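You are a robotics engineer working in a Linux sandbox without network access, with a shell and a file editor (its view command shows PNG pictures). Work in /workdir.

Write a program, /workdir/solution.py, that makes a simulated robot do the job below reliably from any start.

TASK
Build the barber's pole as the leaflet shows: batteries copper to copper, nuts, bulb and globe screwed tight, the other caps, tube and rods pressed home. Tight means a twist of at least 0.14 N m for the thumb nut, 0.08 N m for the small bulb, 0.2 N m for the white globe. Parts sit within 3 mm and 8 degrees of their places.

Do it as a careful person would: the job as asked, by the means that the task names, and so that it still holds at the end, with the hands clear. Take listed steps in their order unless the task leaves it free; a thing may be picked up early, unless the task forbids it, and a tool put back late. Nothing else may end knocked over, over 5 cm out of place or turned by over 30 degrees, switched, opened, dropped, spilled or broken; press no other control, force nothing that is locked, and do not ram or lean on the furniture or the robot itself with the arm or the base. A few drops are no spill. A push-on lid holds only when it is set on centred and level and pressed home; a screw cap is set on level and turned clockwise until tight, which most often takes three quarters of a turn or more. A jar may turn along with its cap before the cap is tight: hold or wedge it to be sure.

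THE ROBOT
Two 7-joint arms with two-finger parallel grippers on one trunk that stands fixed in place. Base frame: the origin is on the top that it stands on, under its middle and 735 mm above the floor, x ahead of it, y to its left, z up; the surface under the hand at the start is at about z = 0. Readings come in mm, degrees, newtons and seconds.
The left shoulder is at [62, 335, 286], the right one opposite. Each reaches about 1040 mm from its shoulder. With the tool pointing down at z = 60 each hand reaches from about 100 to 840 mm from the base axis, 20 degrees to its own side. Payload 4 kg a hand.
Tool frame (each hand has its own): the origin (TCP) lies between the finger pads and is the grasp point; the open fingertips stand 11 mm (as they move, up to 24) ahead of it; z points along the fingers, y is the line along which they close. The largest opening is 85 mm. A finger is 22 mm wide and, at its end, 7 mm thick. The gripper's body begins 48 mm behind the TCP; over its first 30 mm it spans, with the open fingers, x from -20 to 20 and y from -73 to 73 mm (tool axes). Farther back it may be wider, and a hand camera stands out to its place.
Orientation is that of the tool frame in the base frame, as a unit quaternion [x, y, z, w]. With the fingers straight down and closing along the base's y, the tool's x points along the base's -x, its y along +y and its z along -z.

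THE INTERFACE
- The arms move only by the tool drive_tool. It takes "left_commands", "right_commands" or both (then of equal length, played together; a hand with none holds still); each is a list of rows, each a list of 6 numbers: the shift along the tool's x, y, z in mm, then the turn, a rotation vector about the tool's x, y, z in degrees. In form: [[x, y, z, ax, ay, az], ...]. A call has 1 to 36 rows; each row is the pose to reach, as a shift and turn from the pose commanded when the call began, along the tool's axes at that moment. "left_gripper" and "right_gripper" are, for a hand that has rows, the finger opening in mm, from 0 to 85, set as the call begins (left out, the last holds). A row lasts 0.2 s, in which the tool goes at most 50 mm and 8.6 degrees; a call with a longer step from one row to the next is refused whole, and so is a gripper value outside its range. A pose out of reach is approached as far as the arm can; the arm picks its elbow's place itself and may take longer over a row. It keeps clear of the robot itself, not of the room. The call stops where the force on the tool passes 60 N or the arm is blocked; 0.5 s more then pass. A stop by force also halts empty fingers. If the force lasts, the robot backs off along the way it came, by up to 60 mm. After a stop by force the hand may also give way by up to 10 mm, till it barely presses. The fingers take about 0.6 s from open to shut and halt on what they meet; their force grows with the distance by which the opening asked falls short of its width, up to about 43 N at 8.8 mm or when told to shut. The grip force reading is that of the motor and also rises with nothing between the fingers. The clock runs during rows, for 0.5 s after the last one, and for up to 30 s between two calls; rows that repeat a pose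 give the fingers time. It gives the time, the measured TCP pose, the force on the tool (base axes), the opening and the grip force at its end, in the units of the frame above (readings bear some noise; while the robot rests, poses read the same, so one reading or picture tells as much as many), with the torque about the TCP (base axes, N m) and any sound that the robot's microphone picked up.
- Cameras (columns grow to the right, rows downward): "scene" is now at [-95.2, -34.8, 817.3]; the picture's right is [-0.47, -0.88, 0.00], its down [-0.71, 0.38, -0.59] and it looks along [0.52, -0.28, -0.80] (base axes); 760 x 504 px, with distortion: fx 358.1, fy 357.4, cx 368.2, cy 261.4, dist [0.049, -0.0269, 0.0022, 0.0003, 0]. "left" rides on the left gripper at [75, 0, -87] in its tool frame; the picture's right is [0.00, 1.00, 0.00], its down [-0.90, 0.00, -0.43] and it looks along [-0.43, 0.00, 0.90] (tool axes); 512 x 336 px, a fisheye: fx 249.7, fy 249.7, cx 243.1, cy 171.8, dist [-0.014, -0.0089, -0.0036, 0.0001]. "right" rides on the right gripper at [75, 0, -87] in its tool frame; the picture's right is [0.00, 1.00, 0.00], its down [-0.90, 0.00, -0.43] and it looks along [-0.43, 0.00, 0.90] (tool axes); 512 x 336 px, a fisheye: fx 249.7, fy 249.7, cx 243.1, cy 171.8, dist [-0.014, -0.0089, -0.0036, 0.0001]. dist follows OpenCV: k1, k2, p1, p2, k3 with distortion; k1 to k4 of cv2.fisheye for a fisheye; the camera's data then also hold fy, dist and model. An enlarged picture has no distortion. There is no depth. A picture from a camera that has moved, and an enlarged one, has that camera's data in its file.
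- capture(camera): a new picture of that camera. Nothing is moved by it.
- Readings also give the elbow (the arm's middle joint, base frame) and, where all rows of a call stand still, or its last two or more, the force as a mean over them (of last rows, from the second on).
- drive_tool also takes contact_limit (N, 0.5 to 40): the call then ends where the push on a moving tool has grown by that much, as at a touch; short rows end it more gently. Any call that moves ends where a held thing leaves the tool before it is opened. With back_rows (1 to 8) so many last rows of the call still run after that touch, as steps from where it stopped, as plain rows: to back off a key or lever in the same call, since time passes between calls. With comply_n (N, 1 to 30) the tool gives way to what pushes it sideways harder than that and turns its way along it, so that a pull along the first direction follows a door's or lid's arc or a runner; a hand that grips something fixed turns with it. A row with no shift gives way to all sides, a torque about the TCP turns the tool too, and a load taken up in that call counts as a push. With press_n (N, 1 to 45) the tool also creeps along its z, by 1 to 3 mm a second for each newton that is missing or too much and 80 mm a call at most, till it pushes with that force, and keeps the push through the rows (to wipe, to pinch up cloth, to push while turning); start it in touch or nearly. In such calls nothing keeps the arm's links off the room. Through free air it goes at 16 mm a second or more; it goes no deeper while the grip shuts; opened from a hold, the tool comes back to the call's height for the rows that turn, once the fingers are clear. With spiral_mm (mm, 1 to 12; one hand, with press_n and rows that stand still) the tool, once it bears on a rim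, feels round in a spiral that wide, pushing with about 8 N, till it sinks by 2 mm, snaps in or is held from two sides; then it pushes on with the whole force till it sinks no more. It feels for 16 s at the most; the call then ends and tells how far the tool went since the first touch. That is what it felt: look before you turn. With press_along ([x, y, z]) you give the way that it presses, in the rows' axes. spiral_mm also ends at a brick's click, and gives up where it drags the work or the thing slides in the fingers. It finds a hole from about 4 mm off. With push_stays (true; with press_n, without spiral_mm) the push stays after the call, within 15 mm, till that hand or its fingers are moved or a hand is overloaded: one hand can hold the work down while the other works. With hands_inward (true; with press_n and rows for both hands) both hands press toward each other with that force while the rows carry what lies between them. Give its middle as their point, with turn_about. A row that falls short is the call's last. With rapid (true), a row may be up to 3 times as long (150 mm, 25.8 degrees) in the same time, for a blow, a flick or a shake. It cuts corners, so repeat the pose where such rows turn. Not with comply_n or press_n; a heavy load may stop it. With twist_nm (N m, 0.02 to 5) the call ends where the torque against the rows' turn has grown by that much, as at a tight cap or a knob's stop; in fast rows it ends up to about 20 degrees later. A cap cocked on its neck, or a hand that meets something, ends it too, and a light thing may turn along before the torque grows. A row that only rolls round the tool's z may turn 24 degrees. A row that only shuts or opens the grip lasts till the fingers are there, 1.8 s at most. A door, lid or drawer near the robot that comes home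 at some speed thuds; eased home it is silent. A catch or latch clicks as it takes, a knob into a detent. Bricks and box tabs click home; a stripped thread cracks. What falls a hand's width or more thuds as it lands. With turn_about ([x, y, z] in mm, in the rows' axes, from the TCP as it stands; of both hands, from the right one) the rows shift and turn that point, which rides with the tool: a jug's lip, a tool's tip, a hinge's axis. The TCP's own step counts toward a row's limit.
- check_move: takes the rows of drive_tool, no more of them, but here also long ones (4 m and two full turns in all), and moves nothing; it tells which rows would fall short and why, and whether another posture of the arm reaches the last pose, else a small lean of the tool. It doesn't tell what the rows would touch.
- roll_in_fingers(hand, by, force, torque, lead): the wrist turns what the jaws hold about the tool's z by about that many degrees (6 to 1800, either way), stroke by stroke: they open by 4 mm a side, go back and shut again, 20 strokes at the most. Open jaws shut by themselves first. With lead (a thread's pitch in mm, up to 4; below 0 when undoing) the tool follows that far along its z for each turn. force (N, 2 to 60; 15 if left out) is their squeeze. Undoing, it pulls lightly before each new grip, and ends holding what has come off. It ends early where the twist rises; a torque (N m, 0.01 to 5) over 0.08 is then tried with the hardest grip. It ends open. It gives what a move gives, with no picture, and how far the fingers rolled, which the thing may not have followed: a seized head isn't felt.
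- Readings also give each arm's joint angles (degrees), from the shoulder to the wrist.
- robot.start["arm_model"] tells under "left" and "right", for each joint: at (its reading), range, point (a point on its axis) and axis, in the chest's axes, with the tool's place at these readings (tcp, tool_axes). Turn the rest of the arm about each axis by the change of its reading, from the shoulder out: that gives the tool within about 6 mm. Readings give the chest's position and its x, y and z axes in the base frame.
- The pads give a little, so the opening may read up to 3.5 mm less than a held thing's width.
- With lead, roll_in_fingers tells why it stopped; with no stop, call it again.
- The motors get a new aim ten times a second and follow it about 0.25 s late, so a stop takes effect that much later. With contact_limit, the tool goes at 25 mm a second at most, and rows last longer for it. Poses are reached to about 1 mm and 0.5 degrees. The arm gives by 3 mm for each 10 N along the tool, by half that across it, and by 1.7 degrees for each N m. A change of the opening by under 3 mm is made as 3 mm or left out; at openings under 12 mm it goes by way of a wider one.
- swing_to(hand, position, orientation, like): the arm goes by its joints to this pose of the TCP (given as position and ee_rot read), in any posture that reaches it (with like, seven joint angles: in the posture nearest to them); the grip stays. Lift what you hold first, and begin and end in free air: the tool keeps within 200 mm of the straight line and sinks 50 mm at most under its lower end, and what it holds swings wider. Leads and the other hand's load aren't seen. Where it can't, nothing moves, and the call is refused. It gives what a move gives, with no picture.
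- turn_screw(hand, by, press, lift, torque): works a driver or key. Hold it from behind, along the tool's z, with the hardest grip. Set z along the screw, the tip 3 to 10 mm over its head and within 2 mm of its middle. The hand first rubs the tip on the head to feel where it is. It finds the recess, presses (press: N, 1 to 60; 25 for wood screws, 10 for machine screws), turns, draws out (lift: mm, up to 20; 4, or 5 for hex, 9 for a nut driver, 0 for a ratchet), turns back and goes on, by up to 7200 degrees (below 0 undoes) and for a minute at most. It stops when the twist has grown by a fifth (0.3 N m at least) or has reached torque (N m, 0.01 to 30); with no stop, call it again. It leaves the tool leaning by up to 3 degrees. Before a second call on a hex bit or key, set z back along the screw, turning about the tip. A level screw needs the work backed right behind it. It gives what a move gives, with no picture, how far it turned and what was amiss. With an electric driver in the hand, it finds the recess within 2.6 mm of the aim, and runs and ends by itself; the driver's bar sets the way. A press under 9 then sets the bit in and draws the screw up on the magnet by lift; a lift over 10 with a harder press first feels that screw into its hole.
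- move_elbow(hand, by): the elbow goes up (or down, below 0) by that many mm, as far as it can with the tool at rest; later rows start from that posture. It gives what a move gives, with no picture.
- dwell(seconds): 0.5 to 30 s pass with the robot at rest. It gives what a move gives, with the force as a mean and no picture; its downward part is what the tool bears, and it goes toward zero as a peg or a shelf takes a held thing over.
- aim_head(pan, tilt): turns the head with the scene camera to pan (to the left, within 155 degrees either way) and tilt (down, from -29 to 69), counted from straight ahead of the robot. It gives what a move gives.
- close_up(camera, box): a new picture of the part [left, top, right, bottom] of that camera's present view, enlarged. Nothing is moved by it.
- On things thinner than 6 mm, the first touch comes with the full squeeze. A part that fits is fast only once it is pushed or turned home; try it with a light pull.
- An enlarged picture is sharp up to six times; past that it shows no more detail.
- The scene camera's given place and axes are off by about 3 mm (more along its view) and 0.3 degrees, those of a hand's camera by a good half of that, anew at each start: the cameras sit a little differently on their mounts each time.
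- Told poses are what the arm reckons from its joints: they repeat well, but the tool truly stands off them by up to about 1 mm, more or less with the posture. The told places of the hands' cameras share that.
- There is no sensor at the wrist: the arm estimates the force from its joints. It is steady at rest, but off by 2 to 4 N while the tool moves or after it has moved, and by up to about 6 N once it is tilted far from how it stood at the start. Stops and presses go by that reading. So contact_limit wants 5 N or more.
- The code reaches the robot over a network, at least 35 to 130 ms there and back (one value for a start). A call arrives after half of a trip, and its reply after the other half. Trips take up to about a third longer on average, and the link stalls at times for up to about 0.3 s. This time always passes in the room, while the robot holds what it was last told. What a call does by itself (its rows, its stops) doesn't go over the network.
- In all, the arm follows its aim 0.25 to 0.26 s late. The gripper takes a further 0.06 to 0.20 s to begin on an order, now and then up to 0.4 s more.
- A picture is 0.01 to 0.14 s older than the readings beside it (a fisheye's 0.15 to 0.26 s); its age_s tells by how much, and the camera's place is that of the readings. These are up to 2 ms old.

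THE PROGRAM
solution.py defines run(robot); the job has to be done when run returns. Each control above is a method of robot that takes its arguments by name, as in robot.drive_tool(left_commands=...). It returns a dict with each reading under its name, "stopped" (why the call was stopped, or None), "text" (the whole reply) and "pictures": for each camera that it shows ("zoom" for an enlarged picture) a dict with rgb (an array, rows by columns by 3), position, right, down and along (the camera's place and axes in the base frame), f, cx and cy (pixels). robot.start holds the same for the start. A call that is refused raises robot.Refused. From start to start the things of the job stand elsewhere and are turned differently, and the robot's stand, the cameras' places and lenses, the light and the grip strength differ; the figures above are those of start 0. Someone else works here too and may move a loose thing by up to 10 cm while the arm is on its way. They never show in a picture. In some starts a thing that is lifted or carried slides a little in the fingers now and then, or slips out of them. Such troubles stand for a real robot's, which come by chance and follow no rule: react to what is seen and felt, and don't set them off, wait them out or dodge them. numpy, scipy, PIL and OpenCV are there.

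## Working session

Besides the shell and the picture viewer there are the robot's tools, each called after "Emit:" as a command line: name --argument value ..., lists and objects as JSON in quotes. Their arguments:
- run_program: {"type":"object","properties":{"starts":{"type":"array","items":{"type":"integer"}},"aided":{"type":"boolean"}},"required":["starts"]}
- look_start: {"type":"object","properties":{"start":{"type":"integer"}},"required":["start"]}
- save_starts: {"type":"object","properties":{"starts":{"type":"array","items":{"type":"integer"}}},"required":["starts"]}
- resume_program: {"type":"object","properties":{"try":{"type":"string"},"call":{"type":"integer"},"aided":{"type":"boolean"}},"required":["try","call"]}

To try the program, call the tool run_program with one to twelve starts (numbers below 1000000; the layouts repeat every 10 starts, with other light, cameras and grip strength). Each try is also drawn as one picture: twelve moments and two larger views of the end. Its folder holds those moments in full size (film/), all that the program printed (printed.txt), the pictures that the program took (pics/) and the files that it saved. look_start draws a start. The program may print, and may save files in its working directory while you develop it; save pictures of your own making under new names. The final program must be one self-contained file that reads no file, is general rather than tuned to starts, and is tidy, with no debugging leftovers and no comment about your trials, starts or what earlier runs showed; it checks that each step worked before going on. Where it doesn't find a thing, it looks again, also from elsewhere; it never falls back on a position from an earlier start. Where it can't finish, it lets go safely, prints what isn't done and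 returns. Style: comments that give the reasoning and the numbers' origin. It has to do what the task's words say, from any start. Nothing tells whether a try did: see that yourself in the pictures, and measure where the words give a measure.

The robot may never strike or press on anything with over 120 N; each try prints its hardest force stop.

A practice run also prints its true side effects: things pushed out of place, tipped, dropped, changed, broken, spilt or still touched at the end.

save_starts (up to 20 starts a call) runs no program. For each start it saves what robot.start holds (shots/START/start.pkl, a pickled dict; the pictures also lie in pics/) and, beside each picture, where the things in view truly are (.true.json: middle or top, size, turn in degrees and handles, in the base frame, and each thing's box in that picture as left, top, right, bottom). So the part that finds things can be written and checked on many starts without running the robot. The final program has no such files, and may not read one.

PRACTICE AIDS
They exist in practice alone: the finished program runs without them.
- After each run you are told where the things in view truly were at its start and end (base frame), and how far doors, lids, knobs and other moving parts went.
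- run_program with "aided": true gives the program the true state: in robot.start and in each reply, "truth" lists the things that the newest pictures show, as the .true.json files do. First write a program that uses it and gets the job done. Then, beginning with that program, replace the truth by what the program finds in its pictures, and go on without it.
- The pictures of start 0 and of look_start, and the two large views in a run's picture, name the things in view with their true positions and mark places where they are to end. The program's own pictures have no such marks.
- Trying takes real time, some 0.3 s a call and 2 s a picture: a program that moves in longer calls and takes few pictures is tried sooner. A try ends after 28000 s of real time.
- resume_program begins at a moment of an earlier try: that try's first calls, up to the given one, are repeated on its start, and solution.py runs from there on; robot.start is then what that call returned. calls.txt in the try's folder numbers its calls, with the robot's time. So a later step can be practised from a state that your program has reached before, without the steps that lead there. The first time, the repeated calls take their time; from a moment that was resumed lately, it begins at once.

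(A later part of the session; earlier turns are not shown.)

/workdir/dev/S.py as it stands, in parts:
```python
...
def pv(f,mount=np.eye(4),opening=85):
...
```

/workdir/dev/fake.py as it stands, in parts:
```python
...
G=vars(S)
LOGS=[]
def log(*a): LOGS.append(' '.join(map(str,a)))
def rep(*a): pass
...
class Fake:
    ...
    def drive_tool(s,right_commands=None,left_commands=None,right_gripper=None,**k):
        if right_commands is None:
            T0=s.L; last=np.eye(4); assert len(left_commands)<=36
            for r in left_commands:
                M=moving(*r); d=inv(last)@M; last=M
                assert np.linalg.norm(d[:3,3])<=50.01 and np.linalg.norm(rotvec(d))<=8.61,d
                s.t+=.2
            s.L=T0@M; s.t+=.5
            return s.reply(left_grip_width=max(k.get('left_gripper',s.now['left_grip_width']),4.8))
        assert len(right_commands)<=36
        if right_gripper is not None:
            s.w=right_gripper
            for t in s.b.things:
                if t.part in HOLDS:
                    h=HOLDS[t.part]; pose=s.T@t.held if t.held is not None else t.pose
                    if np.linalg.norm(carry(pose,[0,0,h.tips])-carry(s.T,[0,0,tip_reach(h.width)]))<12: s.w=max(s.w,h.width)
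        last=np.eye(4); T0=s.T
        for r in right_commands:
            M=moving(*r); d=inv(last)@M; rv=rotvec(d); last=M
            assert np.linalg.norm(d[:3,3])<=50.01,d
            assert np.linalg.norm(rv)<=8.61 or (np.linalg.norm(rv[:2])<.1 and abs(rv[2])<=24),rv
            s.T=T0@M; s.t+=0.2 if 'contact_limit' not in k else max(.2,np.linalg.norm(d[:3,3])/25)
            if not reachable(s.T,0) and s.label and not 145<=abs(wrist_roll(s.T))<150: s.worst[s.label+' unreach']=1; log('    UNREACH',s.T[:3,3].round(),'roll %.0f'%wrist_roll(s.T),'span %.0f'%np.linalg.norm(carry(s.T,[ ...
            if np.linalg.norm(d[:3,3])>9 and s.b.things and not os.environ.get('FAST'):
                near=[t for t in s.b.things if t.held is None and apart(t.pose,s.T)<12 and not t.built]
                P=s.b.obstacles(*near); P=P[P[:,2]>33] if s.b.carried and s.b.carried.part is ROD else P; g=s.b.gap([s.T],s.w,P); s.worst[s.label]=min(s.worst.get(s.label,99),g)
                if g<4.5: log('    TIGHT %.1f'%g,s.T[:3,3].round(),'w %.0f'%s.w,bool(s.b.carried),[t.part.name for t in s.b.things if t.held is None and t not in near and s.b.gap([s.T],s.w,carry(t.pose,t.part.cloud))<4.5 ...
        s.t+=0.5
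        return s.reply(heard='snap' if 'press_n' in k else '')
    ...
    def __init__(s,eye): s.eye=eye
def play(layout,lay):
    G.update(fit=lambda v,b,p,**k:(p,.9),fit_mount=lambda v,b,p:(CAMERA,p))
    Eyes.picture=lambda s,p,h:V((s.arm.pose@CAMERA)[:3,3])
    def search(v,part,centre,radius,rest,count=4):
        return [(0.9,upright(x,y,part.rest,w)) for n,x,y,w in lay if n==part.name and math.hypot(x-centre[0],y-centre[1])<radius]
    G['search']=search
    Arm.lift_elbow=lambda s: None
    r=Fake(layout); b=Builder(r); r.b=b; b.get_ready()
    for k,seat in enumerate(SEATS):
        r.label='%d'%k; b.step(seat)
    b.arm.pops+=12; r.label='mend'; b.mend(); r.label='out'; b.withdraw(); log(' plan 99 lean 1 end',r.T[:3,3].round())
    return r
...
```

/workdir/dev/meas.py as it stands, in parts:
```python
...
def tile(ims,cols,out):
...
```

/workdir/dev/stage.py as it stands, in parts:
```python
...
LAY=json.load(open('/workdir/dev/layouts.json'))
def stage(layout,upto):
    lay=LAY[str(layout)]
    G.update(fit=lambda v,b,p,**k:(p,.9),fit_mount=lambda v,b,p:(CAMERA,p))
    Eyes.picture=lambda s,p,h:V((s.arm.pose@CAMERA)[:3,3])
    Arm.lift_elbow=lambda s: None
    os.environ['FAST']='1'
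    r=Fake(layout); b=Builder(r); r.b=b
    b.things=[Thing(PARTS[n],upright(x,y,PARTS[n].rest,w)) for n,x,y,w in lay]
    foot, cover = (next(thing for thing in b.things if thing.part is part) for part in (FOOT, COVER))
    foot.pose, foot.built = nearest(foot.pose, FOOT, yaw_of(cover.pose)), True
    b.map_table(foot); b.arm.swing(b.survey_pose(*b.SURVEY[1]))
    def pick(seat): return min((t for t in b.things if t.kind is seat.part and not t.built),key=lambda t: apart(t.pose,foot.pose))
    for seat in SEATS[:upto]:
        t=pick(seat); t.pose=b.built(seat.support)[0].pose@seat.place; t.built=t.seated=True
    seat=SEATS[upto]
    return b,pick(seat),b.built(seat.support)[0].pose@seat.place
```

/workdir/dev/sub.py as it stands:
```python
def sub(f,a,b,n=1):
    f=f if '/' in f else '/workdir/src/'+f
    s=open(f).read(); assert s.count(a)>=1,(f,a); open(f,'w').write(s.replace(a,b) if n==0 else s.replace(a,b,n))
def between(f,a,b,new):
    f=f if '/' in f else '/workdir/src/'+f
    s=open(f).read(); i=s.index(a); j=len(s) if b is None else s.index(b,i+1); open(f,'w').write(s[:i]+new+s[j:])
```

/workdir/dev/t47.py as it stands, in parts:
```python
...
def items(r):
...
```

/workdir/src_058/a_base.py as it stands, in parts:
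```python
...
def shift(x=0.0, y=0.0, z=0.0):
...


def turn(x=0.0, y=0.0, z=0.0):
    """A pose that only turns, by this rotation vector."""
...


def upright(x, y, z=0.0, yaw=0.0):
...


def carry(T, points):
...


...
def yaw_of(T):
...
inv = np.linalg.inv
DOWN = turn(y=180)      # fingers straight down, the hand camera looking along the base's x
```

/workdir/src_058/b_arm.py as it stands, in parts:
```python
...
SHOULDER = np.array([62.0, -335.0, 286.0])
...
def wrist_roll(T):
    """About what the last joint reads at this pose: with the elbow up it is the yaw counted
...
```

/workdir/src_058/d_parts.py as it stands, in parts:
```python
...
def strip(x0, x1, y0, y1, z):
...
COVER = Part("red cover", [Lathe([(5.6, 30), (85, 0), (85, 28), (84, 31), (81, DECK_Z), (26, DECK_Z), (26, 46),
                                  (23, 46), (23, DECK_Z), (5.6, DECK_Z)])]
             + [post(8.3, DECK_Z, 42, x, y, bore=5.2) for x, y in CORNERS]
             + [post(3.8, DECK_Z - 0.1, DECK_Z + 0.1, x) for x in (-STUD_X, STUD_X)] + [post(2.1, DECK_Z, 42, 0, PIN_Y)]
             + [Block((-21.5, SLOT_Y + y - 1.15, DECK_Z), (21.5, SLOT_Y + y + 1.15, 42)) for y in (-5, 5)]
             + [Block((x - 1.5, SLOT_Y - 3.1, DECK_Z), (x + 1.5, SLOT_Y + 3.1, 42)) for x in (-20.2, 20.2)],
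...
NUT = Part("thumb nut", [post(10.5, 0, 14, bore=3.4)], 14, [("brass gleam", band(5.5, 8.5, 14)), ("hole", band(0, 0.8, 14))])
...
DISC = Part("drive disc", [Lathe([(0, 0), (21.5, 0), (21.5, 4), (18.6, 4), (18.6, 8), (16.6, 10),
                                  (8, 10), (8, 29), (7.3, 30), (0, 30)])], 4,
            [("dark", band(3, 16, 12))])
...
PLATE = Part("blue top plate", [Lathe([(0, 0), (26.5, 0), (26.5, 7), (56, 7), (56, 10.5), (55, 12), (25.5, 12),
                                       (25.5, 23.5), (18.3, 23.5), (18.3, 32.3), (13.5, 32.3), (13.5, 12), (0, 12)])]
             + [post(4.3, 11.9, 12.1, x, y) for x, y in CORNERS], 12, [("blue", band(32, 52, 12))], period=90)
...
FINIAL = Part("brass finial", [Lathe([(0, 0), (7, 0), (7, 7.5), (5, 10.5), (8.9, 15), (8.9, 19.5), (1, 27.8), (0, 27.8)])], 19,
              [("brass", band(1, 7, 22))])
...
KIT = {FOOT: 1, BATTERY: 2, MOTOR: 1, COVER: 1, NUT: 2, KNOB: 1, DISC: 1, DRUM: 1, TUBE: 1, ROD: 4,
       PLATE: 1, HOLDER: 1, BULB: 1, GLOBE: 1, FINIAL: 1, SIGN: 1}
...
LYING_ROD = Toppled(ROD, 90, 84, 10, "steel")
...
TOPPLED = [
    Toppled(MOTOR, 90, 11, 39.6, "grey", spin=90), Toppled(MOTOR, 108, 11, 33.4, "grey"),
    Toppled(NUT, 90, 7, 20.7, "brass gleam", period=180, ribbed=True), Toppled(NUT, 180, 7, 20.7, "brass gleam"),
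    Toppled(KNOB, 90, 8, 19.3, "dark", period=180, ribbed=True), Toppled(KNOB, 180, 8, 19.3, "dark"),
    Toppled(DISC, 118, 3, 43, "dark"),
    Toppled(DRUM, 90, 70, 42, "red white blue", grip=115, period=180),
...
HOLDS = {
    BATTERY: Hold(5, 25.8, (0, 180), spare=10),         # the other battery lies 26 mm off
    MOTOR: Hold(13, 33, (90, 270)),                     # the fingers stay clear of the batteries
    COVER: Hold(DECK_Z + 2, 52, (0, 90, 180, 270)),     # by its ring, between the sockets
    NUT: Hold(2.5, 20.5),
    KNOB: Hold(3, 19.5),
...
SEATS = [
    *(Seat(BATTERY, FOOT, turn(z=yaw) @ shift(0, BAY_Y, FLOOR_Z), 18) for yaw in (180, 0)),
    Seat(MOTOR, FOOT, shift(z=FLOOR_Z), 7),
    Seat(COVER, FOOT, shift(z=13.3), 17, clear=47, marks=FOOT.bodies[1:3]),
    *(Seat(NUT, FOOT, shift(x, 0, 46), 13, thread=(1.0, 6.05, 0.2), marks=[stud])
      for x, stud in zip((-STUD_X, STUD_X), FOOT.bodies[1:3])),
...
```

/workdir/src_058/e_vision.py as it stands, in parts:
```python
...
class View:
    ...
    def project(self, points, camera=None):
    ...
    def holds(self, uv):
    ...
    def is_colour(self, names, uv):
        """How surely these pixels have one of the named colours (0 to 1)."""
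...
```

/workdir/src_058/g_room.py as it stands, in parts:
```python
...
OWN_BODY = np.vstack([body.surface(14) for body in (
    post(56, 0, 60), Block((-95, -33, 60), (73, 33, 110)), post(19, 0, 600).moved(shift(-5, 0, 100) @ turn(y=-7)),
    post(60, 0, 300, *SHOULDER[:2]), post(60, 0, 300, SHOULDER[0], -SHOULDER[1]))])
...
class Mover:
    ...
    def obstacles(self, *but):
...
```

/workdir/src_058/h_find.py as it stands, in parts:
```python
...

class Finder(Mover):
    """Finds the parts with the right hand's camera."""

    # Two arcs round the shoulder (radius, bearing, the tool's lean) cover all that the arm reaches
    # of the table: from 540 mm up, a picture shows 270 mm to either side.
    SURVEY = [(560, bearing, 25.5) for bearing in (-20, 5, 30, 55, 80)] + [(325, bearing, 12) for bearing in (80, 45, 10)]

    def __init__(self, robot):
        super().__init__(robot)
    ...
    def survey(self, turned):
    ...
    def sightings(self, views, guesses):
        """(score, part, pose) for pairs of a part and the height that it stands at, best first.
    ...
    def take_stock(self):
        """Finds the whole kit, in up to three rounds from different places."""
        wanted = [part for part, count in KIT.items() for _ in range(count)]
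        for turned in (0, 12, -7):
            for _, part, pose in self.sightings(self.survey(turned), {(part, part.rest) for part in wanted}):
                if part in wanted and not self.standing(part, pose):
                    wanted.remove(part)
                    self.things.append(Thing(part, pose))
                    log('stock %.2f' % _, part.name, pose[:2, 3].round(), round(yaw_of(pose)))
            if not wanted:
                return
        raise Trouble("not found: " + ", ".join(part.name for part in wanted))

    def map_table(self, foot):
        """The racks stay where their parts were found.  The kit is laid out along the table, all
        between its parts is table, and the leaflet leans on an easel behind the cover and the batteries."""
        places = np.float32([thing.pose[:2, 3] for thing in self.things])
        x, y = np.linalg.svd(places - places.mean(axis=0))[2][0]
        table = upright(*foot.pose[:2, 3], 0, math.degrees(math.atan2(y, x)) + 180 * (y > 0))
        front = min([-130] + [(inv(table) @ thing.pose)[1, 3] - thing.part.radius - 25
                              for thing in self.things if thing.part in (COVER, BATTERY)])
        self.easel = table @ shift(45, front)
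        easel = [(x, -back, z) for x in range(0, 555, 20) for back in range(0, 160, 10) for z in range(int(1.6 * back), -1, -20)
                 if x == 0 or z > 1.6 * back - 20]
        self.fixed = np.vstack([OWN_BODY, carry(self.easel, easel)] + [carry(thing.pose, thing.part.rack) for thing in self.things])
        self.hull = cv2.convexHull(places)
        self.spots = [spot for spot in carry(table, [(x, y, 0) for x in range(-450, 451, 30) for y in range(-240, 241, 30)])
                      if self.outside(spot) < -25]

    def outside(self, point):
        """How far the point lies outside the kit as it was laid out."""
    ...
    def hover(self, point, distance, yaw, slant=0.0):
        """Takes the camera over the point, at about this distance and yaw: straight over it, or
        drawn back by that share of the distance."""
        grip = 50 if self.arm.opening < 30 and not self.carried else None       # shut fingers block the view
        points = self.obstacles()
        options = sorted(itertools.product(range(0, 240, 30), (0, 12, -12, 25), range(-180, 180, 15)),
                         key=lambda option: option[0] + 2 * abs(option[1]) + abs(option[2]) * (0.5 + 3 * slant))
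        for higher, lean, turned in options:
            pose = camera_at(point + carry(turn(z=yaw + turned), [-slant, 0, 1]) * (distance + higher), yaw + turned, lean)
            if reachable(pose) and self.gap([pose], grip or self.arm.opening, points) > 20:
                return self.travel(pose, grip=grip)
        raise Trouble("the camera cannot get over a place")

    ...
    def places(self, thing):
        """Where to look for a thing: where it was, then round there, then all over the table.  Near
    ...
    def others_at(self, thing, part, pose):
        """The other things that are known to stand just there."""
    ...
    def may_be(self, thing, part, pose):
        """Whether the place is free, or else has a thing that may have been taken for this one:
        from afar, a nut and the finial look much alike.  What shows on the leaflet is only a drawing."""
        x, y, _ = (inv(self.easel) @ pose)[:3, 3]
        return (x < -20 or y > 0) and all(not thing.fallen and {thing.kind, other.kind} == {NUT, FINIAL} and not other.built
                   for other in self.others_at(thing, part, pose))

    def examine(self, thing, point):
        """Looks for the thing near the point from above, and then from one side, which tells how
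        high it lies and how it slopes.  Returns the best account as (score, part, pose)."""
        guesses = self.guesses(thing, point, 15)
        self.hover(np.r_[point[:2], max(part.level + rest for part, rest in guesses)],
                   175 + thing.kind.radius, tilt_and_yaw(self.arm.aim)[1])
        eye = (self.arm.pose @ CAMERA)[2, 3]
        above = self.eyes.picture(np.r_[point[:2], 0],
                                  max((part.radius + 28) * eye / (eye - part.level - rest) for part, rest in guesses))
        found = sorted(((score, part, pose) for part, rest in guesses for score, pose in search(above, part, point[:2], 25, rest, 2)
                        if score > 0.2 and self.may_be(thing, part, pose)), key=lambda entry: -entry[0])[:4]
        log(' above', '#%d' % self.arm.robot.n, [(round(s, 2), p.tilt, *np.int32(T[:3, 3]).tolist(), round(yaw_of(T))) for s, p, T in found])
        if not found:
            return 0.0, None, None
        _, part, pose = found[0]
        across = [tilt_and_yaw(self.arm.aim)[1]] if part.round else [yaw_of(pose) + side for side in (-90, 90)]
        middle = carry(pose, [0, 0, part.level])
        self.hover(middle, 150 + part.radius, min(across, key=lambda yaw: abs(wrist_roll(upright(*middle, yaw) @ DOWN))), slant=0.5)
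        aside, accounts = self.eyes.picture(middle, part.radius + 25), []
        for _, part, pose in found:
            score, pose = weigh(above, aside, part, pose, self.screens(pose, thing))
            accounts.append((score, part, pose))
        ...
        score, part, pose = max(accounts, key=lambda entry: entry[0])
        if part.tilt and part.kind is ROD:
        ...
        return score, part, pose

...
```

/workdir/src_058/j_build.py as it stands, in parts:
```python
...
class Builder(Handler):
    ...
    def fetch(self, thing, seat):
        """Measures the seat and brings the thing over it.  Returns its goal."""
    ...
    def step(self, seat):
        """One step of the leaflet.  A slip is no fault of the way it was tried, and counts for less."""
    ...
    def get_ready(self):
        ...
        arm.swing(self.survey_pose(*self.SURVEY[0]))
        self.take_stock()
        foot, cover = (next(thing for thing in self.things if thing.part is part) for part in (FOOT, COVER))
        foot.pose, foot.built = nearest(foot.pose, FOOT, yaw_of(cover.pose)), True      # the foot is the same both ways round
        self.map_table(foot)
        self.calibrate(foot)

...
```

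View /tmp/easel.png

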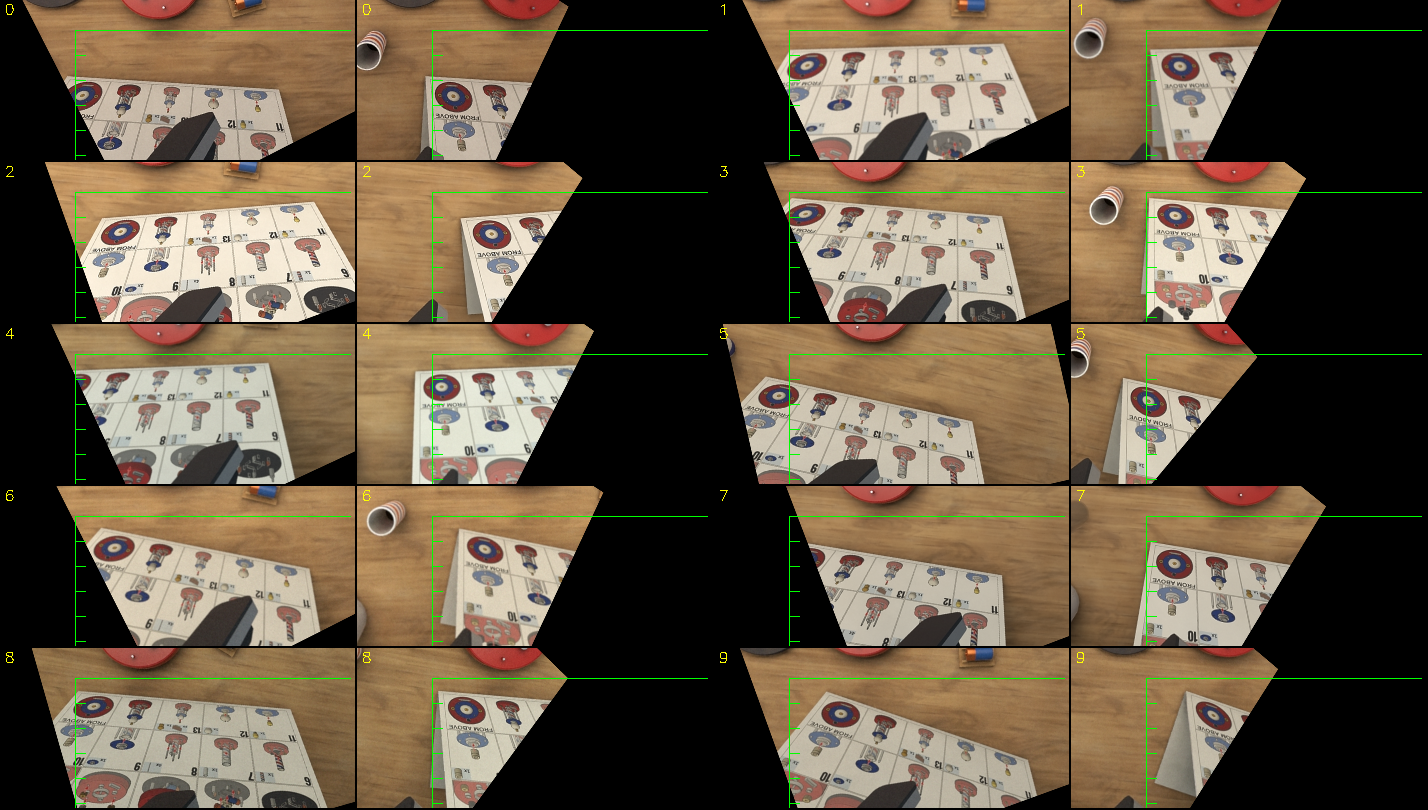

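```bash
cd /workdir/dev; cat > /tmp/p.py <<'E'
from sub import *
F='/workdir/src/h_find.py'
sub(F,'''        """Finds the whole kit, in up to three rounds from different places."""
        wanted = [part for part, count in KIT.items() for _ in range(count)]
        for turned in (0, 12, -7):
            for _, part, pose in self.sightings(self.survey(turned), {(part, part.rest) for part in wanted}):
''','''        """Finds the whole kit, in up to three rounds from different places.  Returns the last pictures."""
        wanted = [part for part, count in KIT.items() for _ in range(count)]
        for turned in (0, 12, -7):
            views = self.survey(turned)
            for _, part, pose in self.sightings(views, {(part, part.rest) for part in wanted}):
''')
sub(F,'''            if not wanted:
                return
''','''            if not wanted:
                return views
''')
sub(F,'def map_table(self, foot):','def map_table(self, foot, views):')
sub(F,'''        self.easel = table @ shift(45, front)
        easel = [(x, -back, z) for x in range(0, 555, 20) for back in range(0, 160, 10) for z in range(int(1.6 * back), -1, -20)
                 if x == 0 or z > 1.6 * back - 20]
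''','''        self.easel = leaflet_corner(views, table @ shift(45, front))
        # The leaflet is 420 mm wide and leans at 58 degrees; 8 mm are added all round.
        easel = [(x - 8, 8 - back, z) for x in range(0, 441, 20) for back in range(0, 220, 10)
                 for z in range(min(int(1.6 * back), 256), -1, -20) if x == 0 or z > min(1.6 * back, 256) - 20]
''')
sub(F,'''class Finder(Mover):''','''def leaflet_corner(views, guess):
    """The near end of the leaflet's lower edge, where paper borders on the table: first the edge's
    line, then the end along it.  If either does not show, the guess stays."""
    def paper(points):
        pixels = [view.project(points) for view in views]
        shown = np.array([view.holds(uv) for view, uv in zip(views, pixels)])
        white = np.array([view.is_colour("white grey", uv) for view, uv in zip(views, pixels)])
        return ((white * shown).sum(axis=0) / np.maximum(shown.sum(axis=0), 1)).mean(axis=-1)

    def border(poses, inside, outside):
        steps = np.subtract(*(paper(np.array([carry(T, points) for T in poses])) for points in (inside, outside)))
        return poses[steps.argmax()], steps.max()

    edge, along = border([guess @ shift(y=y) @ turn(z=yaw) for y in range(-150, 31, 3) for yaw in range(-20, 21)],
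                         strip(90, 330, -9, -3, 0), strip(90, 330, 3, 15, 0))
    corner, across = border([edge @ shift(x) for x in range(-120, 151, 3)], strip(2, 40, -9, -4, 0), strip(-40, -2, -9, -4, 0))
    log('easel %.2f %.2f' % (along, across), (inv(guess) @ corner)[:2, 3].round(), round(yaw_of(inv(guess) @ corner)))
    return corner if min(along, across) > 0.4 else guess


class Finder(Mover):''')
sub(F,'''        """Takes the camera over the point, at about this distance and yaw: straight over it, or
        drawn back by that share of the distance."""''','''        """Takes the camera over the point, at about this distance and yaw: straight over it, or
        drawn back by that share of the distance.  Set forward instead, it has to lean to see the point."""''')
sub(F,'''        points = self.obstacles()
        options = sorted(itertools.product(range(0, 240, 30), (0, 12, -12, 25), range(-180, 180, 15)),
                         key=lambda option: option[0] + 2 * abs(option[1]) + abs(option[2]) * (0.5 + 3 * slant))''','''        points, leans = self.obstacles(), (30,) if slant < 0 else (0, 12, -12, 25)
        options = sorted(itertools.product(range(0, 240, 30), leans, range(-180, 180, 15)),
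                         key=lambda option: option[0] + 2 * abs(option[1]) + abs(option[2]) * (0.5 + 3 * abs(slant)))''')
sub(F,'''        self.hover(middle, 150 + part.radius, min(across, key=lambda yaw: abs(wrist_roll(upright(*middle, yaw) @ DOWN))), slant=0.5)
''','''        yaw = min(across, key=lambda yaw: abs(wrist_roll(upright(*middle, yaw) @ DOWN)))
        try:
            self.hover(middle, 150 + part.radius, yaw, slant=0.5)
        except Trouble:     # at the end of the arm's reach, the camera only gets to the near side
            self.hover(middle, 150 + part.radius, yaw, slant=-0.45)
''')
sub(F,'''        from afar, a nut and the finial look much alike.  What shows on the leaflet is only a drawing."""
        x, y, _ = (inv(self.easel) @ pose)[:3, 3]
        return (x < -20 or y > 0) and all(not thing.fallen and {thing.kind, other.kind} == {NUT, FINIAL} and not other.built
                   for other in self.others_at(thing, part, pose))
''','''        from afar, a nut and the finial look much alike.  What shows on the leaflet is only a drawing,
        and the robot's own column is as dark as the dark parts."""
        x, y, _ = (inv(self.easel) @ pose)[:3, 3]
        if x > -5 and y < 0 or np.linalg.norm(OWN_BODY[:, :2] - pose[:2, 3], axis=1).min() < 10:
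            return False
        return all(not thing.fallen and {thing.kind, other.kind} == {NUT, FINIAL} and not other.built
                   for other in self.others_at(thing, part, pose))
''')
F='/workdir/src/j_build.py'
sub(F,'        self.take_stock()\n','        views = self.take_stock()\n')
sub(F,'self.map_table(foot)','self.map_table(foot, views)')
sub('/workdir/dev/stage.py','b.map_table(foot);',"b.map_table(foot,survey_views(layout));")
sub('/workdir/dev/stage.py','def stage(',"""RUNS=['058_start80','058_start81','051_start72','055_start73','055_start74','055_start75','057_start76','057_start77','057_start78','058_start79']
def survey_views(l,run=None): return [pv(f) for f in sorted(glob.glob(f'/workdir/runs/{run or RUNS[l]}/pics/*_zoom.png'),key=lambda f:int(os.path.basename(f).split('_')[0]))[:8]]
def stage(""")
E
PYTHONPATH=.:$PYTHONPATH python /tmp/p.py; cat > /tmp/d.py <<'E'
from stage import *
ims=[]
for l in range(10):
    t0=time.time(); b,t,goal=stage(l,0); print(l,LOGS[-1],round(time.time()-t0,1))
    vs=survey_views(l)
    for k in (0,7):
        v=vs[k]; im=v.rgb.copy()
        P=carry(b.easel,[(420,150,240),(420,0,0),(0,0,0),(0,150,240),(0,200,0),(0,0,0)]*np.array([1,-1,1]))
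        cv2.polylines(im,[v.project(P).astype(np.int32)],False,(0,255,0),2)
        ims.append(cv2.resize(im,(310,310),interpolation=cv2.INTER_AREA))
tile(ims,5,'/tmp/easel.png')
E
time PYTHONPATH=.:$PYTHONPATH python /tmp/d.py
```

```text
0 easel 0.82 0.65 [-15. -89.] -4 0.6
1 easel 0.83 0.59 [  6. -36.] 1 0.6
2 easel 0.81 0.73 [ 54. -52.] 5 0.5
3 easel 0.82 0.84 [ 6. -7.] -6 0.5
4 easel 0.79 0.64 [-36. -31.] 2 0.6
5 easel 0.85 0.64 [-47. -44.] -12 0.6
6 easel 0.78 0.77 [ 53. -22.] -11 0.7
7 easel 0.74 0.63 [  9. -49.] -9 0.5
8 easel 0.81 0.86 [  9. -25.] -5 0.5
9 easel 0.83 0.76 [ 77. -23.] -19 0.5
real	0m9.714s
user	0m9.357s
sys	0m0.319s
```

View /tmp/easel.png

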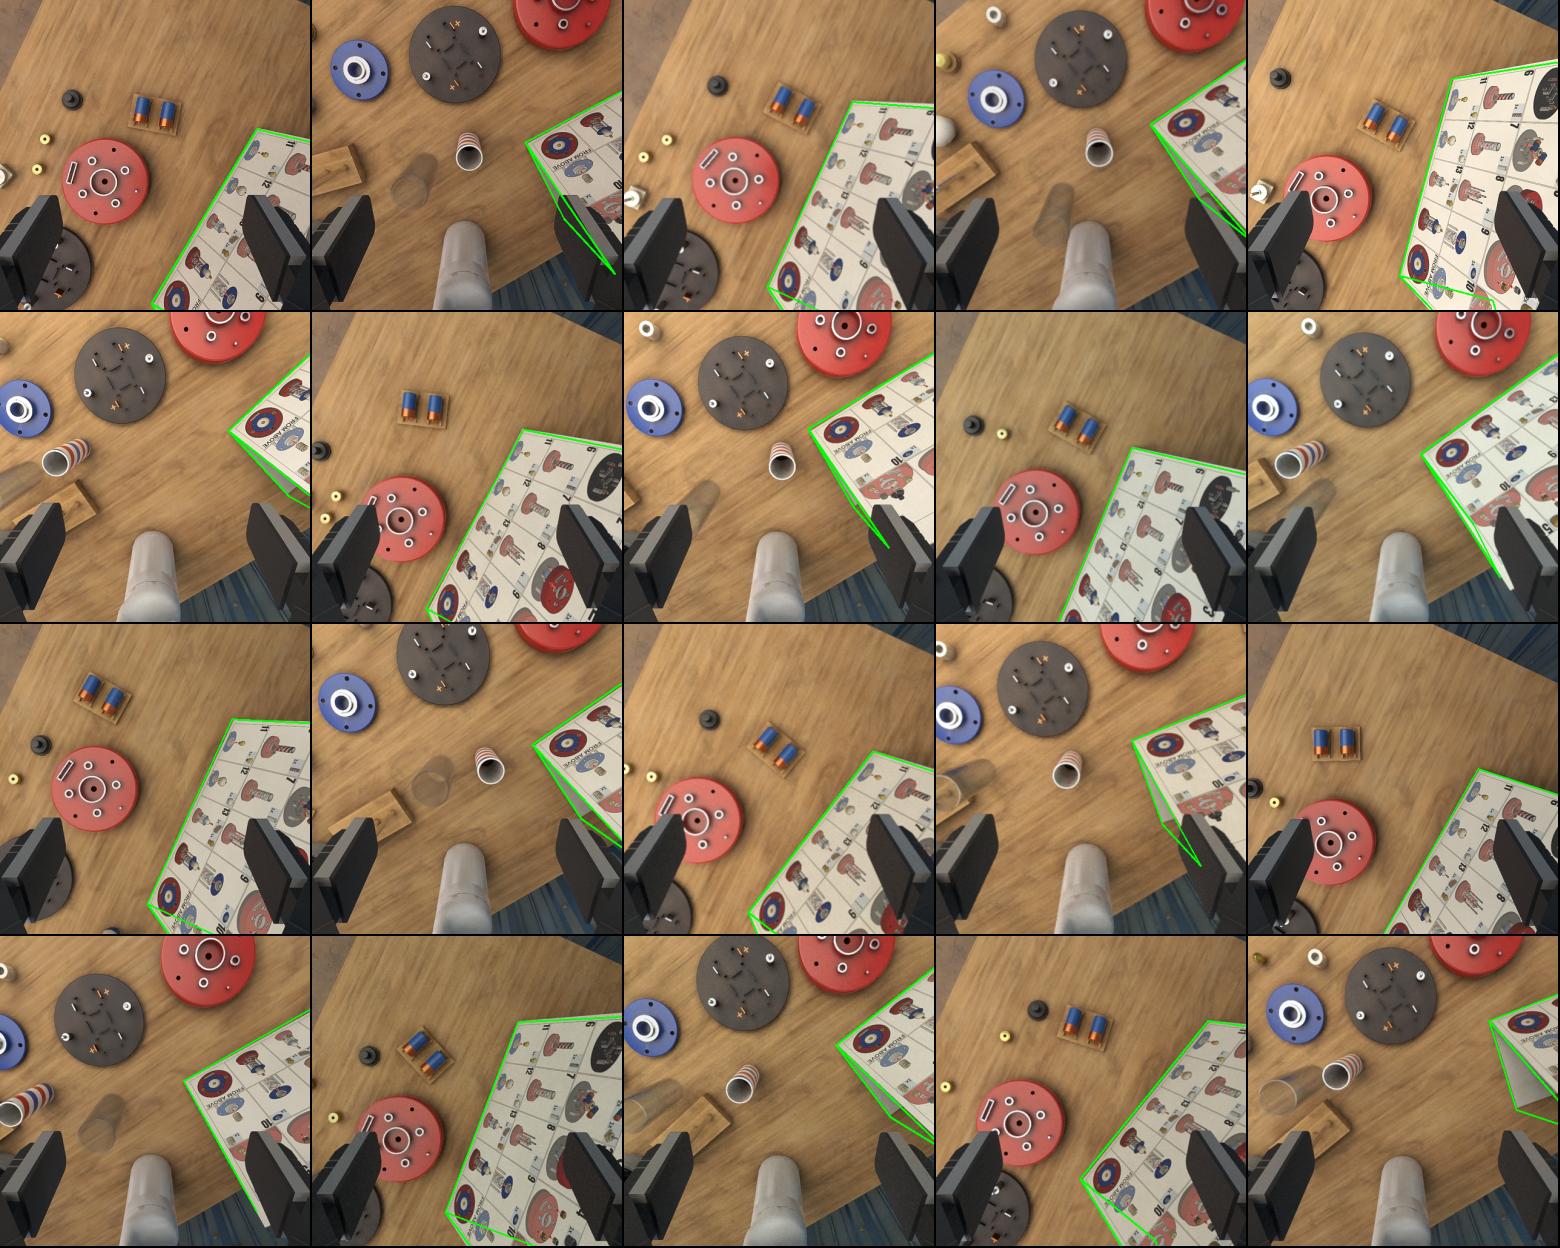

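```bash
cd /workdir/dev; cat > /tmp/p.py <<'E'
from sub import *
F='/workdir/src/h_find.py'
sub(F,'leans at 58 degrees','leans at 60 degrees')
sub(F,'range(min(int(1.6 * back), 256), -1, -20) if x == 0 or z > min(1.6 * back, 256) - 20]','range(min(int(1.75 * back), 264), -1, -20) if x == 0 or z > min(1.75 * back, 264) - 20]')
sub(F,'for y in range(-150, 31, 3) for yaw in range(-20, 21)','for y in range(-150, 31, 3) for yaw in range(-30, 21)')
F='/workdir/dev/fake.py'
sub(F,"def play(layout,lay):\n","""RUNS=['058_start80','058_start81','051_start72','055_start73','055_start74','055_start75','057_start76','057_start77','057_start78','058_start79']
REAL=leaflet_corner
def play(layout,lay):
    G['leaflet_corner']=lambda views,guess: REAL([pv(f) for f in sorted(glob.glob(f'/workdir/runs/{RUNS[layout]}/pics/*_zoom.png'),key=lambda f:int(os.path.basename(f).split('_')[0]))[:8]],guess)
""")
E
PYTHONPATH=.:$PYTHONPATH python /tmp/p.py; cat > /tmp/b.py <<'E'
from stage import *
def trial(layout,k,part,pose):
    b,t,goal=stage(layout,k); LOGS.clear(); del os.environ['FAST']; r=b.arm.robot; r.label='x'
    state={'first':True}
    def search(v,p,centre,radius,rest,count=4):
        if state['first']:
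            return [(0.9,pose)] if p is part and rest==0 and np.linalg.norm(pose[:2,3]-centre)<radius else []
        return [(0.9,t.pose)] if p is t.part and abs(rest-t.pose[2,3])<3 else []
    def weigh(a,s,p,T,screens): state['first']=False; return .6,T
    G.update(search=search,weigh=weigh,shoulder_shows=lambda v,p,T: 0.)
    t.astray=True; t.pose=shift(10,5)@upright(*pose[:3,3])
    t0=time.time()
    try: b.step(SEATS[k])
    except Trouble as x: print('FAILED',x)
    print(layout,k,'cpu %.0f'%(time.time()-t0),r.worst,[s for s in LOGS if s.startswith((' plan',' aside to','TROUBLE','    UN','    TI'))])
trial(9,7,DISC,upright(836,-537,0,0))
trial(9,7,DISC,upright(880,-500,0,0))
trial(0,11,LYING_ROD,upright(274,-389,0,-40.6))
E
(FAST=1 OMP_NUM_THREADS=1 timeout 75 python fake.py 5 4 3 > /tmp/f1.txt 2>&1 &) ; time OMP_NUM_THREADS=1 PYTHONPATH=.:$PYTHONPATH timeout 70 python /tmp/b.py; grep -v "^In place\|^Tight" /tmp/f1.txt
```

```text
In place: the drive disc.
9 7 cpu 3 {'x': 4.825330796044947} [' plan 79 along 0.0 w 16 lean 24 rolls 39 36', ' plan 79 along 0.0 w 16 lean 24 rolls 39 36', ' plan 79 along 0.0 w 16 lean 24 rolls 39 36']
In place: the drive disc.
9 7 cpu 3 {'x': 4.959285719415827} [' plan 79 along 0.0 w 16 lean 24 rolls 24 21', ' plan 79 along 0.0 w 16 lean 24 rolls 24 21', ' plan 79 along 0.0 w 16 lean 24 rolls 24 21']
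Trouble: the fingers did not get hold of the guard rod.
Trouble: the fingers did not get hold of the guard rod.
Trouble: the fingers did not get hold of the guard rod.
Trouble: the fingers did not get hold of the guard rod.
FAILED the guard rod could not be put in its place
0 11 cpu 7 {'x': 2.8379020506910395} [' plan 74 along -57.2 w 10 lean 16 rolls -13 -13', ' plan 69 along -57.2 w 10 lean 16 rolls -13 73', ' plan 69 along -57.2 w 10 lean 16 rolls -13 73', 'TROUBLE the fingers did not get hold of the guard rod [ 274. -389.    0.] ', "    TIGHT 2.8 [ 236. -356.   38.] w 30 False ['guard rod']", ' plan 74 along -57.2 w 10 lean 16 rolls -13 -13', ' plan 69 along -57.2 w 10 lean 16 rolls -13 73', ' plan 69 along -57.2 w 10 lean 16 rolls -13 73', 'TROUBLE the fingers did not get hold of the guard rod [ 274. -389.    0.] ', "    TIGHT 2.8 [ 236. -356.   38.] w 30 False ['guard rod']", ' plan 74 along -57.2 w 10 lean 16 rolls -13 -13', ' plan 69 along -57.2 w 10 lean 16 rolls -13 73', ' plan 69 along -57.2 w 10 lean 16 rolls -13 73', 'TROUBLE the fingers did not get hold of the guard rod [ 274. -389.    0.] ', "    TIGHT 2.8 [ 236. -356.   38.] w 30 False ['guard rod']", ' plan 74 along -57.2 w 10 lean 16 rolls -13 -13', ' plan 69 along -57.2 w 10 lean 16 rolls -13 73', ' plan 69 along -57.2 w 10 lean 16 rolls -13 73', 'TROUBLE the fingers did not get hold of the guard rod [ 274. -389.    0.] ']
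real	0m15.592s
user	0m14.918s
sys	0m0.140s
```

```bash
cd /workdir/dev; cat > /tmp/p.py <<'E'
from sub import *
F='/workdir/dev/fake.py'
sub(F,"h=HOLDS[t.part]; pose=s.T@t.held if t.held is not None else t.pose","h=t.hold if t.hold.along else HOLDS[t.part]; pose=s.T@t.held if t.held is not None else t.pose")
sub(F,"carry(pose,[0,0,h.tips])","carry(pose,[h.along,0,h.tips])")
E
PYTHONPATH=.:$PYTHONPATH python /tmp/p.py; sed -i '/^trial(9/d' /tmp/b.py; time OMP_NUM_THREADS=1 PYTHONPATH=.:$PYTHONPATH timeout 70 python /tmp/b.py; python strip.py; sleep 8; grep -v "^In place\|^Tight" /tmp/f1.txt
```

```text
In place: the guard rod.
0 11 cpu 3 {'x': 6.467193563697628} [' plan 74 along -57.2 w 10 lean 16 rolls -13 -13', ' plan 69 along -57.2 w 10 lean 16 rolls -13 73', ' plan 69 along -57.2 w 10 lean 16 rolls -13 73', ' aside to [ 545. -395.] 59', ' plan 18 along 0.0 w 10 lean 0 rolls -84 -79', ' plan 18 along 0.0 w 10 lean 0 rolls -84 -79', ' plan 18 along 0.0 w 10 lean 0 rolls -84 -79']
/workdir/tidy.py 2112 lines; longest 134
real	0m4.662s
user	0m4.543s
sys	0m0.071s
```

```bash
cd /workdir/dev; cat > sweep.py <<'E'
from stage import *
import io
mode,seed,secs=sys.argv[1],int(sys.argv[2]),float(sys.argv[3]); rng=np.random.default_rng(seed); T0=time.time()
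REAL0=G['leaflet_corner']; cache={}
import stage as ST
sv=ST.survey_views; ST.survey_views=lambda l: l
G['leaflet_corner']=lambda l,guess: cache[l] if l in cache else cache.setdefault(l,REAL0(sv(l),guess))
n=bad=0
while time.time()-T0<secs:
    l=int(rng.integers(10)); k=int(rng.integers(20)); b,t,goal=stage(l,k); r=b.arm.robot; r.label='x'
    if mode=='move':
        if t.part.rest: continue
        part=t.part; pose=shift(*carry(turn(z=rng.uniform(0,360)),[rng.uniform(60,100),0,0]))@t.pose
    else:
        lies=[p for p in TOPPLED if p.kind is t.kind and p.tilt<180] or [t.kind]
        if t.kind in (COVER,PLATE): continue
        part=lies[rng.integers(len(lies))]; s=rng.uniform(); xy=s*t.pose[:2,3]+(1-s)*goal[:2,3]+rng.normal(0,80,2)
        pose=upright(*xy,0,rng.uniform(0,360))
    P=carry(pose,part.cloud); O=b.obstacles(t); O=O[O[:,2]<P[:,2].max()+5]
    from scipy.spatial import cKDTree
    d=cKDTree(O[:,:2]).query(P[:,:2])[0].min()
    e=carry(inv(b.easel),P)
    if d<6 or b.outside(pose[:3,3])>(100 if mode=='move' else 130) or ((e[:,0]>0)&(e[:,1]<0)).any(): continue
    state={'first':True}
    def search(v,p,centre,radius,rest,count=4):
        if state['first']:
            return [(0.9,pose)] if p is part and rest==0 and np.linalg.norm(pose[:2,3]-centre)<radius else []
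        return [(0.9,t.pose)] if p is t.part and abs(rest-t.pose[2,3])<3 else []
    def weigh(a,s,p,T,screens): state['first']=False; return .6,T
    G.update(search=search,weigh=weigh,shoulder_shows=lambda v,p,T: 0.)
    t.astray=True; t.pose=shift(10,5)@upright(*pose[:3,3],yaw_of(pose)); LOGS.clear(); n+=1; rep.name=''
    try: b.fetch(t,SEATS[k])
    except Exception as x:
        bad+=1; print(mode,'L',l,'k',k,part.name,part.tilt,pose[:2,3].round(),round(yaw_of(pose)),'gap %.0f r %.0f'%(d,np.linalg.norm(pose[:2,3]-SHOULDER[:2])),'easel',(inv(b.easel)@pose)[:2,3].round(),repr(x),[s for s in LOGS if s.startswith(' aside to')],flush=True)
print(mode,n,'trials',bad,'bad')
E
grep -v "^In place\|^Tight" /tmp/f1.txt; export OMP_NUM_THREADS=1; (timeout 100 python sweep.py move 1 70 > /tmp/s1.txt 2>&1 &); timeout 100 python sweep.py drop 2 72 > /tmp/s2.txt 2>&1; cat /tmp/s1.txt /tmp/s2.txt; grep -v "^In place\|^Tight" /tmp/f1.txt
```

```text
move L 5 k 9 clear tube 0.0 [ 187. -290.] 0 gap 44 r 133 easel [-206.  -20.] Trouble('the hand finds no free way') []
move 36 trials 1 bad
drop 13 trials 0 bad
```

```bash
cd /workdir/dev; export OMP_NUM_THREADS=1; (FAST=1 timeout 70 python -u fake.py 4 > /tmp/f1.txt 2>&1 &); FAST=1 timeout 70 python -u fake.py 5 > /tmp/f2.txt 2>&1; sleep 2; grep -hv "^In place\|^Tight" /tmp/f1.txt /tmp/f2.txt | cut -c1-600; cd ..; python -m pyflakes tidy.py 2>&1 | head; diff solution.py tidy.py
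```

```text
4 cpu 34 sim 1133 calls 449 {}
    rolls -140 140 | rolls -140 140 | plan 40 along 0.0 w 58.8 lean 8 rolls -34 -36 | plan 43 along 0.0 w 58.8 lean 8 rolls -61 -55 | plan 55 along 0.0 w 10 lean 0 rolls 69 136 | plan 52 along 0.0 w 10 lean 0 rolls 69 136 | steady [-78. 301. 208. -39.] [-82. 281. 208. -39.] | steady [-78. 301. 208. -39.] [-82. 281. 208. -39.] | steady [-78. 301. 208. -39.] [-82. 281. 208. -39.] | steady [-78. 301. 208. -39.] [-82. 281. 208. -39.] | plan 114 along 0.0 w 60 lean 32 rolls -11 28 | plan 111 along 0.0 w 60 lean 32 rolls -11 28 | plan 99 lean 1 end [ 590. -289.  429.]
5 cpu 37 sim 1131 calls 461 {}
    plan 58 along 0.0 w 25.8 lean 8 rolls -28 129 | plan 53 along 0.0 w 25.8 lean 8 rolls -28 129 | plan 68 along 0.0 w 25.8 lean 16 rolls -33 -63 | plan 62 along 0.0 w 25.8 lean 16 rolls -33 -63 | rolls -140 140 | rolls -140 140 | plan 41 along 0.0 w 58.8 lean 8 rolls -54 -48 | plan 43 along 0.0 w 58.8 lean 8 rolls -54 -48 | plan 62 along 0.0 w 10 lean 8 rolls 50 139 | plan 62 along 0.0 w 10 lean 8 rolls 50 139 | plan 52 along 0.0 w 10 lean 8 rolls -49 -80 | plan 48 along 0.0 w 10 lean 8 rolls -49 -80 | steady [-59. 322. 208. -47.] [-60. 296. 208. -47.] | steady [-59. 322. 208. -47.] [-60. 29
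python3.13: No module named pyflakes
1229a1230,1248
> def leaflet_corner(views, guess):
>     """The near end of the leaflet's lower edge, where paper borders on the table: first the edge's
>     line, then the end along it.  If either does not show, the guess stays."""
>     def paper(points):
>         pixels = [view.project(points) for view in views]
>         shown = np.array([view.holds(uv) for view, uv in zip(views, pixels)])
>         white = np.array([view.is_colour("white grey", uv) for view, uv in zip(views, pixels)])
>         return ((white * shown).sum(axis=0) / np.maximum(shown.sum(axis=0), 1)).mean(axis=-1)
> 
>     def border(poses, inside, outside):
>         steps = np.subtract(*(paper(np.array([carry(T, points) for T in poses])) for points in (inside, outside)))
>         return poses[steps.argmax()], steps.max()
> 
>     edge, along = border([guess @ shift(y=y) @ turn(z=yaw) for y in range(-150, 31, 3) for yaw in range(-30, 21)],
>                          strip(90, 330, -9, -3, 0), strip(90, 330, 3, 15, 0))
>     corner, across = border([edge @ shift(x) for x in range(-120, 151, 3)], strip(2, 40, -9, -4, 0), strip(-40, -2, -9, -4, 0))
>     return corner if min(along, across) > 0.4 else guess
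> 
> 
1270c1289
<         """Finds the whole kit, in up to three rounds from different places."""
---
>         """Finds the whole kit, in up to three rounds from different places.  Returns the last pictures."""
1273c1292,1293
<             for _, part, pose in self.sightings(self.survey(turned), {(part, part.rest) for part in wanted}):
---
>             views = self.survey(turned)
>             for _, part, pose in self.sightings(views, {(part, part.rest) for part in wanted}):
1278c1298
<                 return
---
>                 return views
1281c1301
<     def map_table(self, foot):
---
>     def map_table(self, foot, views):
1289,1291c1309,1312
<         self.easel = table @ shift(45, front)
<         easel = [(x, -back, z) for x in range(0, 555, 20) for back in range(0, 160, 10) for z in range(int(1.6 * back), -1, -20)
<                  if x == 0 or z > 1.6 * back - 20]
---
>         self.easel = leaflet_corner(views, table @ shift(45, front))
>         # The leaflet is 420 mm wide and leans at 60 degrees; 8 mm are added all round.
>         easel = [(x - 8, 8 - back, z) for x in range(0, 441, 20) for back in range(0, 220, 10)
>                  for z in range(min(int(1.75 * back), 264), -1, -20) if x == 0 or z > min(1.75 * back, 264) - 20]
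1303c1324
<         drawn back by that share of the distance."""
---
>         drawn back by that share of the distance.  Set forward instead, it has to lean to see the point."""
1305,1307c1326,1328
<         points = self.obstacles()
<         options = sorted(itertools.product(range(0, 240, 30), (0, 12, -12, 25), range(-180, 180, 15)),
<                          key=lambda option: option[0] + 2 * abs(option[1]) + abs(option[2]) * (0.5 + 3 * slant))
---
>         points, leans = self.obstacles(), (30,) if slant < 0 else (0, 12, -12, 25)
>         options = sorted(itertools.product(range(0, 240, 30), leans, range(-180, 180, 15)),
>                          key=lambda option: option[0] + 2 * abs(option[1]) + abs(option[2]) * (0.5 + 3 * abs(slant)))
1372c1393,1394
<         from afar, a nut and the finial look much alike.  What shows on the leaflet is only a drawing."""
---
>         from afar, a nut and the finial look much alike.  What shows on the leaflet is only a drawing,
>         and the robot's own column is as dark as the dark parts."""
1374c1396,1398
<         return (x < -20 or y > 0) and all(not thing.fallen and {thing.kind, other.kind} == {NUT, FINIAL} and not other.built
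---
>         if x > -5 and y < 0 or np.linalg.norm(OWN_BODY[:, :2] - pose[:2, 3], axis=1).min() < 10:
>             return False
>         return all(not thing.fallen and {thing.kind, other.kind} == {NUT, FINIAL} and not other.built
1393c1417,1421
<         self.hover(middle, 150 + part.radius, min(across, key=lambda yaw: abs(wrist_roll(upright(*middle, yaw) @ DOWN))), slant=0.5)
---
>         yaw = min(across, key=lambda yaw: abs(wrist_roll(upright(*middle, yaw) @ DOWN)))
>         try:
>             self.hover(middle, 150 + part.radius, yaw, slant=0.5)
>         except Trouble:     # at the end of the arm's reach, the camera only gets to the near side
>             self.hover(middle, 150 + part.radius, yaw, slant=-0.45)
2056c2084
<         self.take_stock()
---
>         views = self.take_stock()
2059c2087
<         self.map_table(foot)
---
>         self.map_table(foot, views)
```

```bash
cd /workdir; cp tidy.py solution.py; cp -r src src_059; cd dev; export OMP_NUM_THREADS=1; nohup nice -n 19 sh -c 'python sweep.py drop 3 1200 > /tmp/s3.txt 2>&1; python sweep.py move 4 700 > /tmp/s4.txt 2>&1' >/dev/null 2>&1 &
```

```text
(no output)
```

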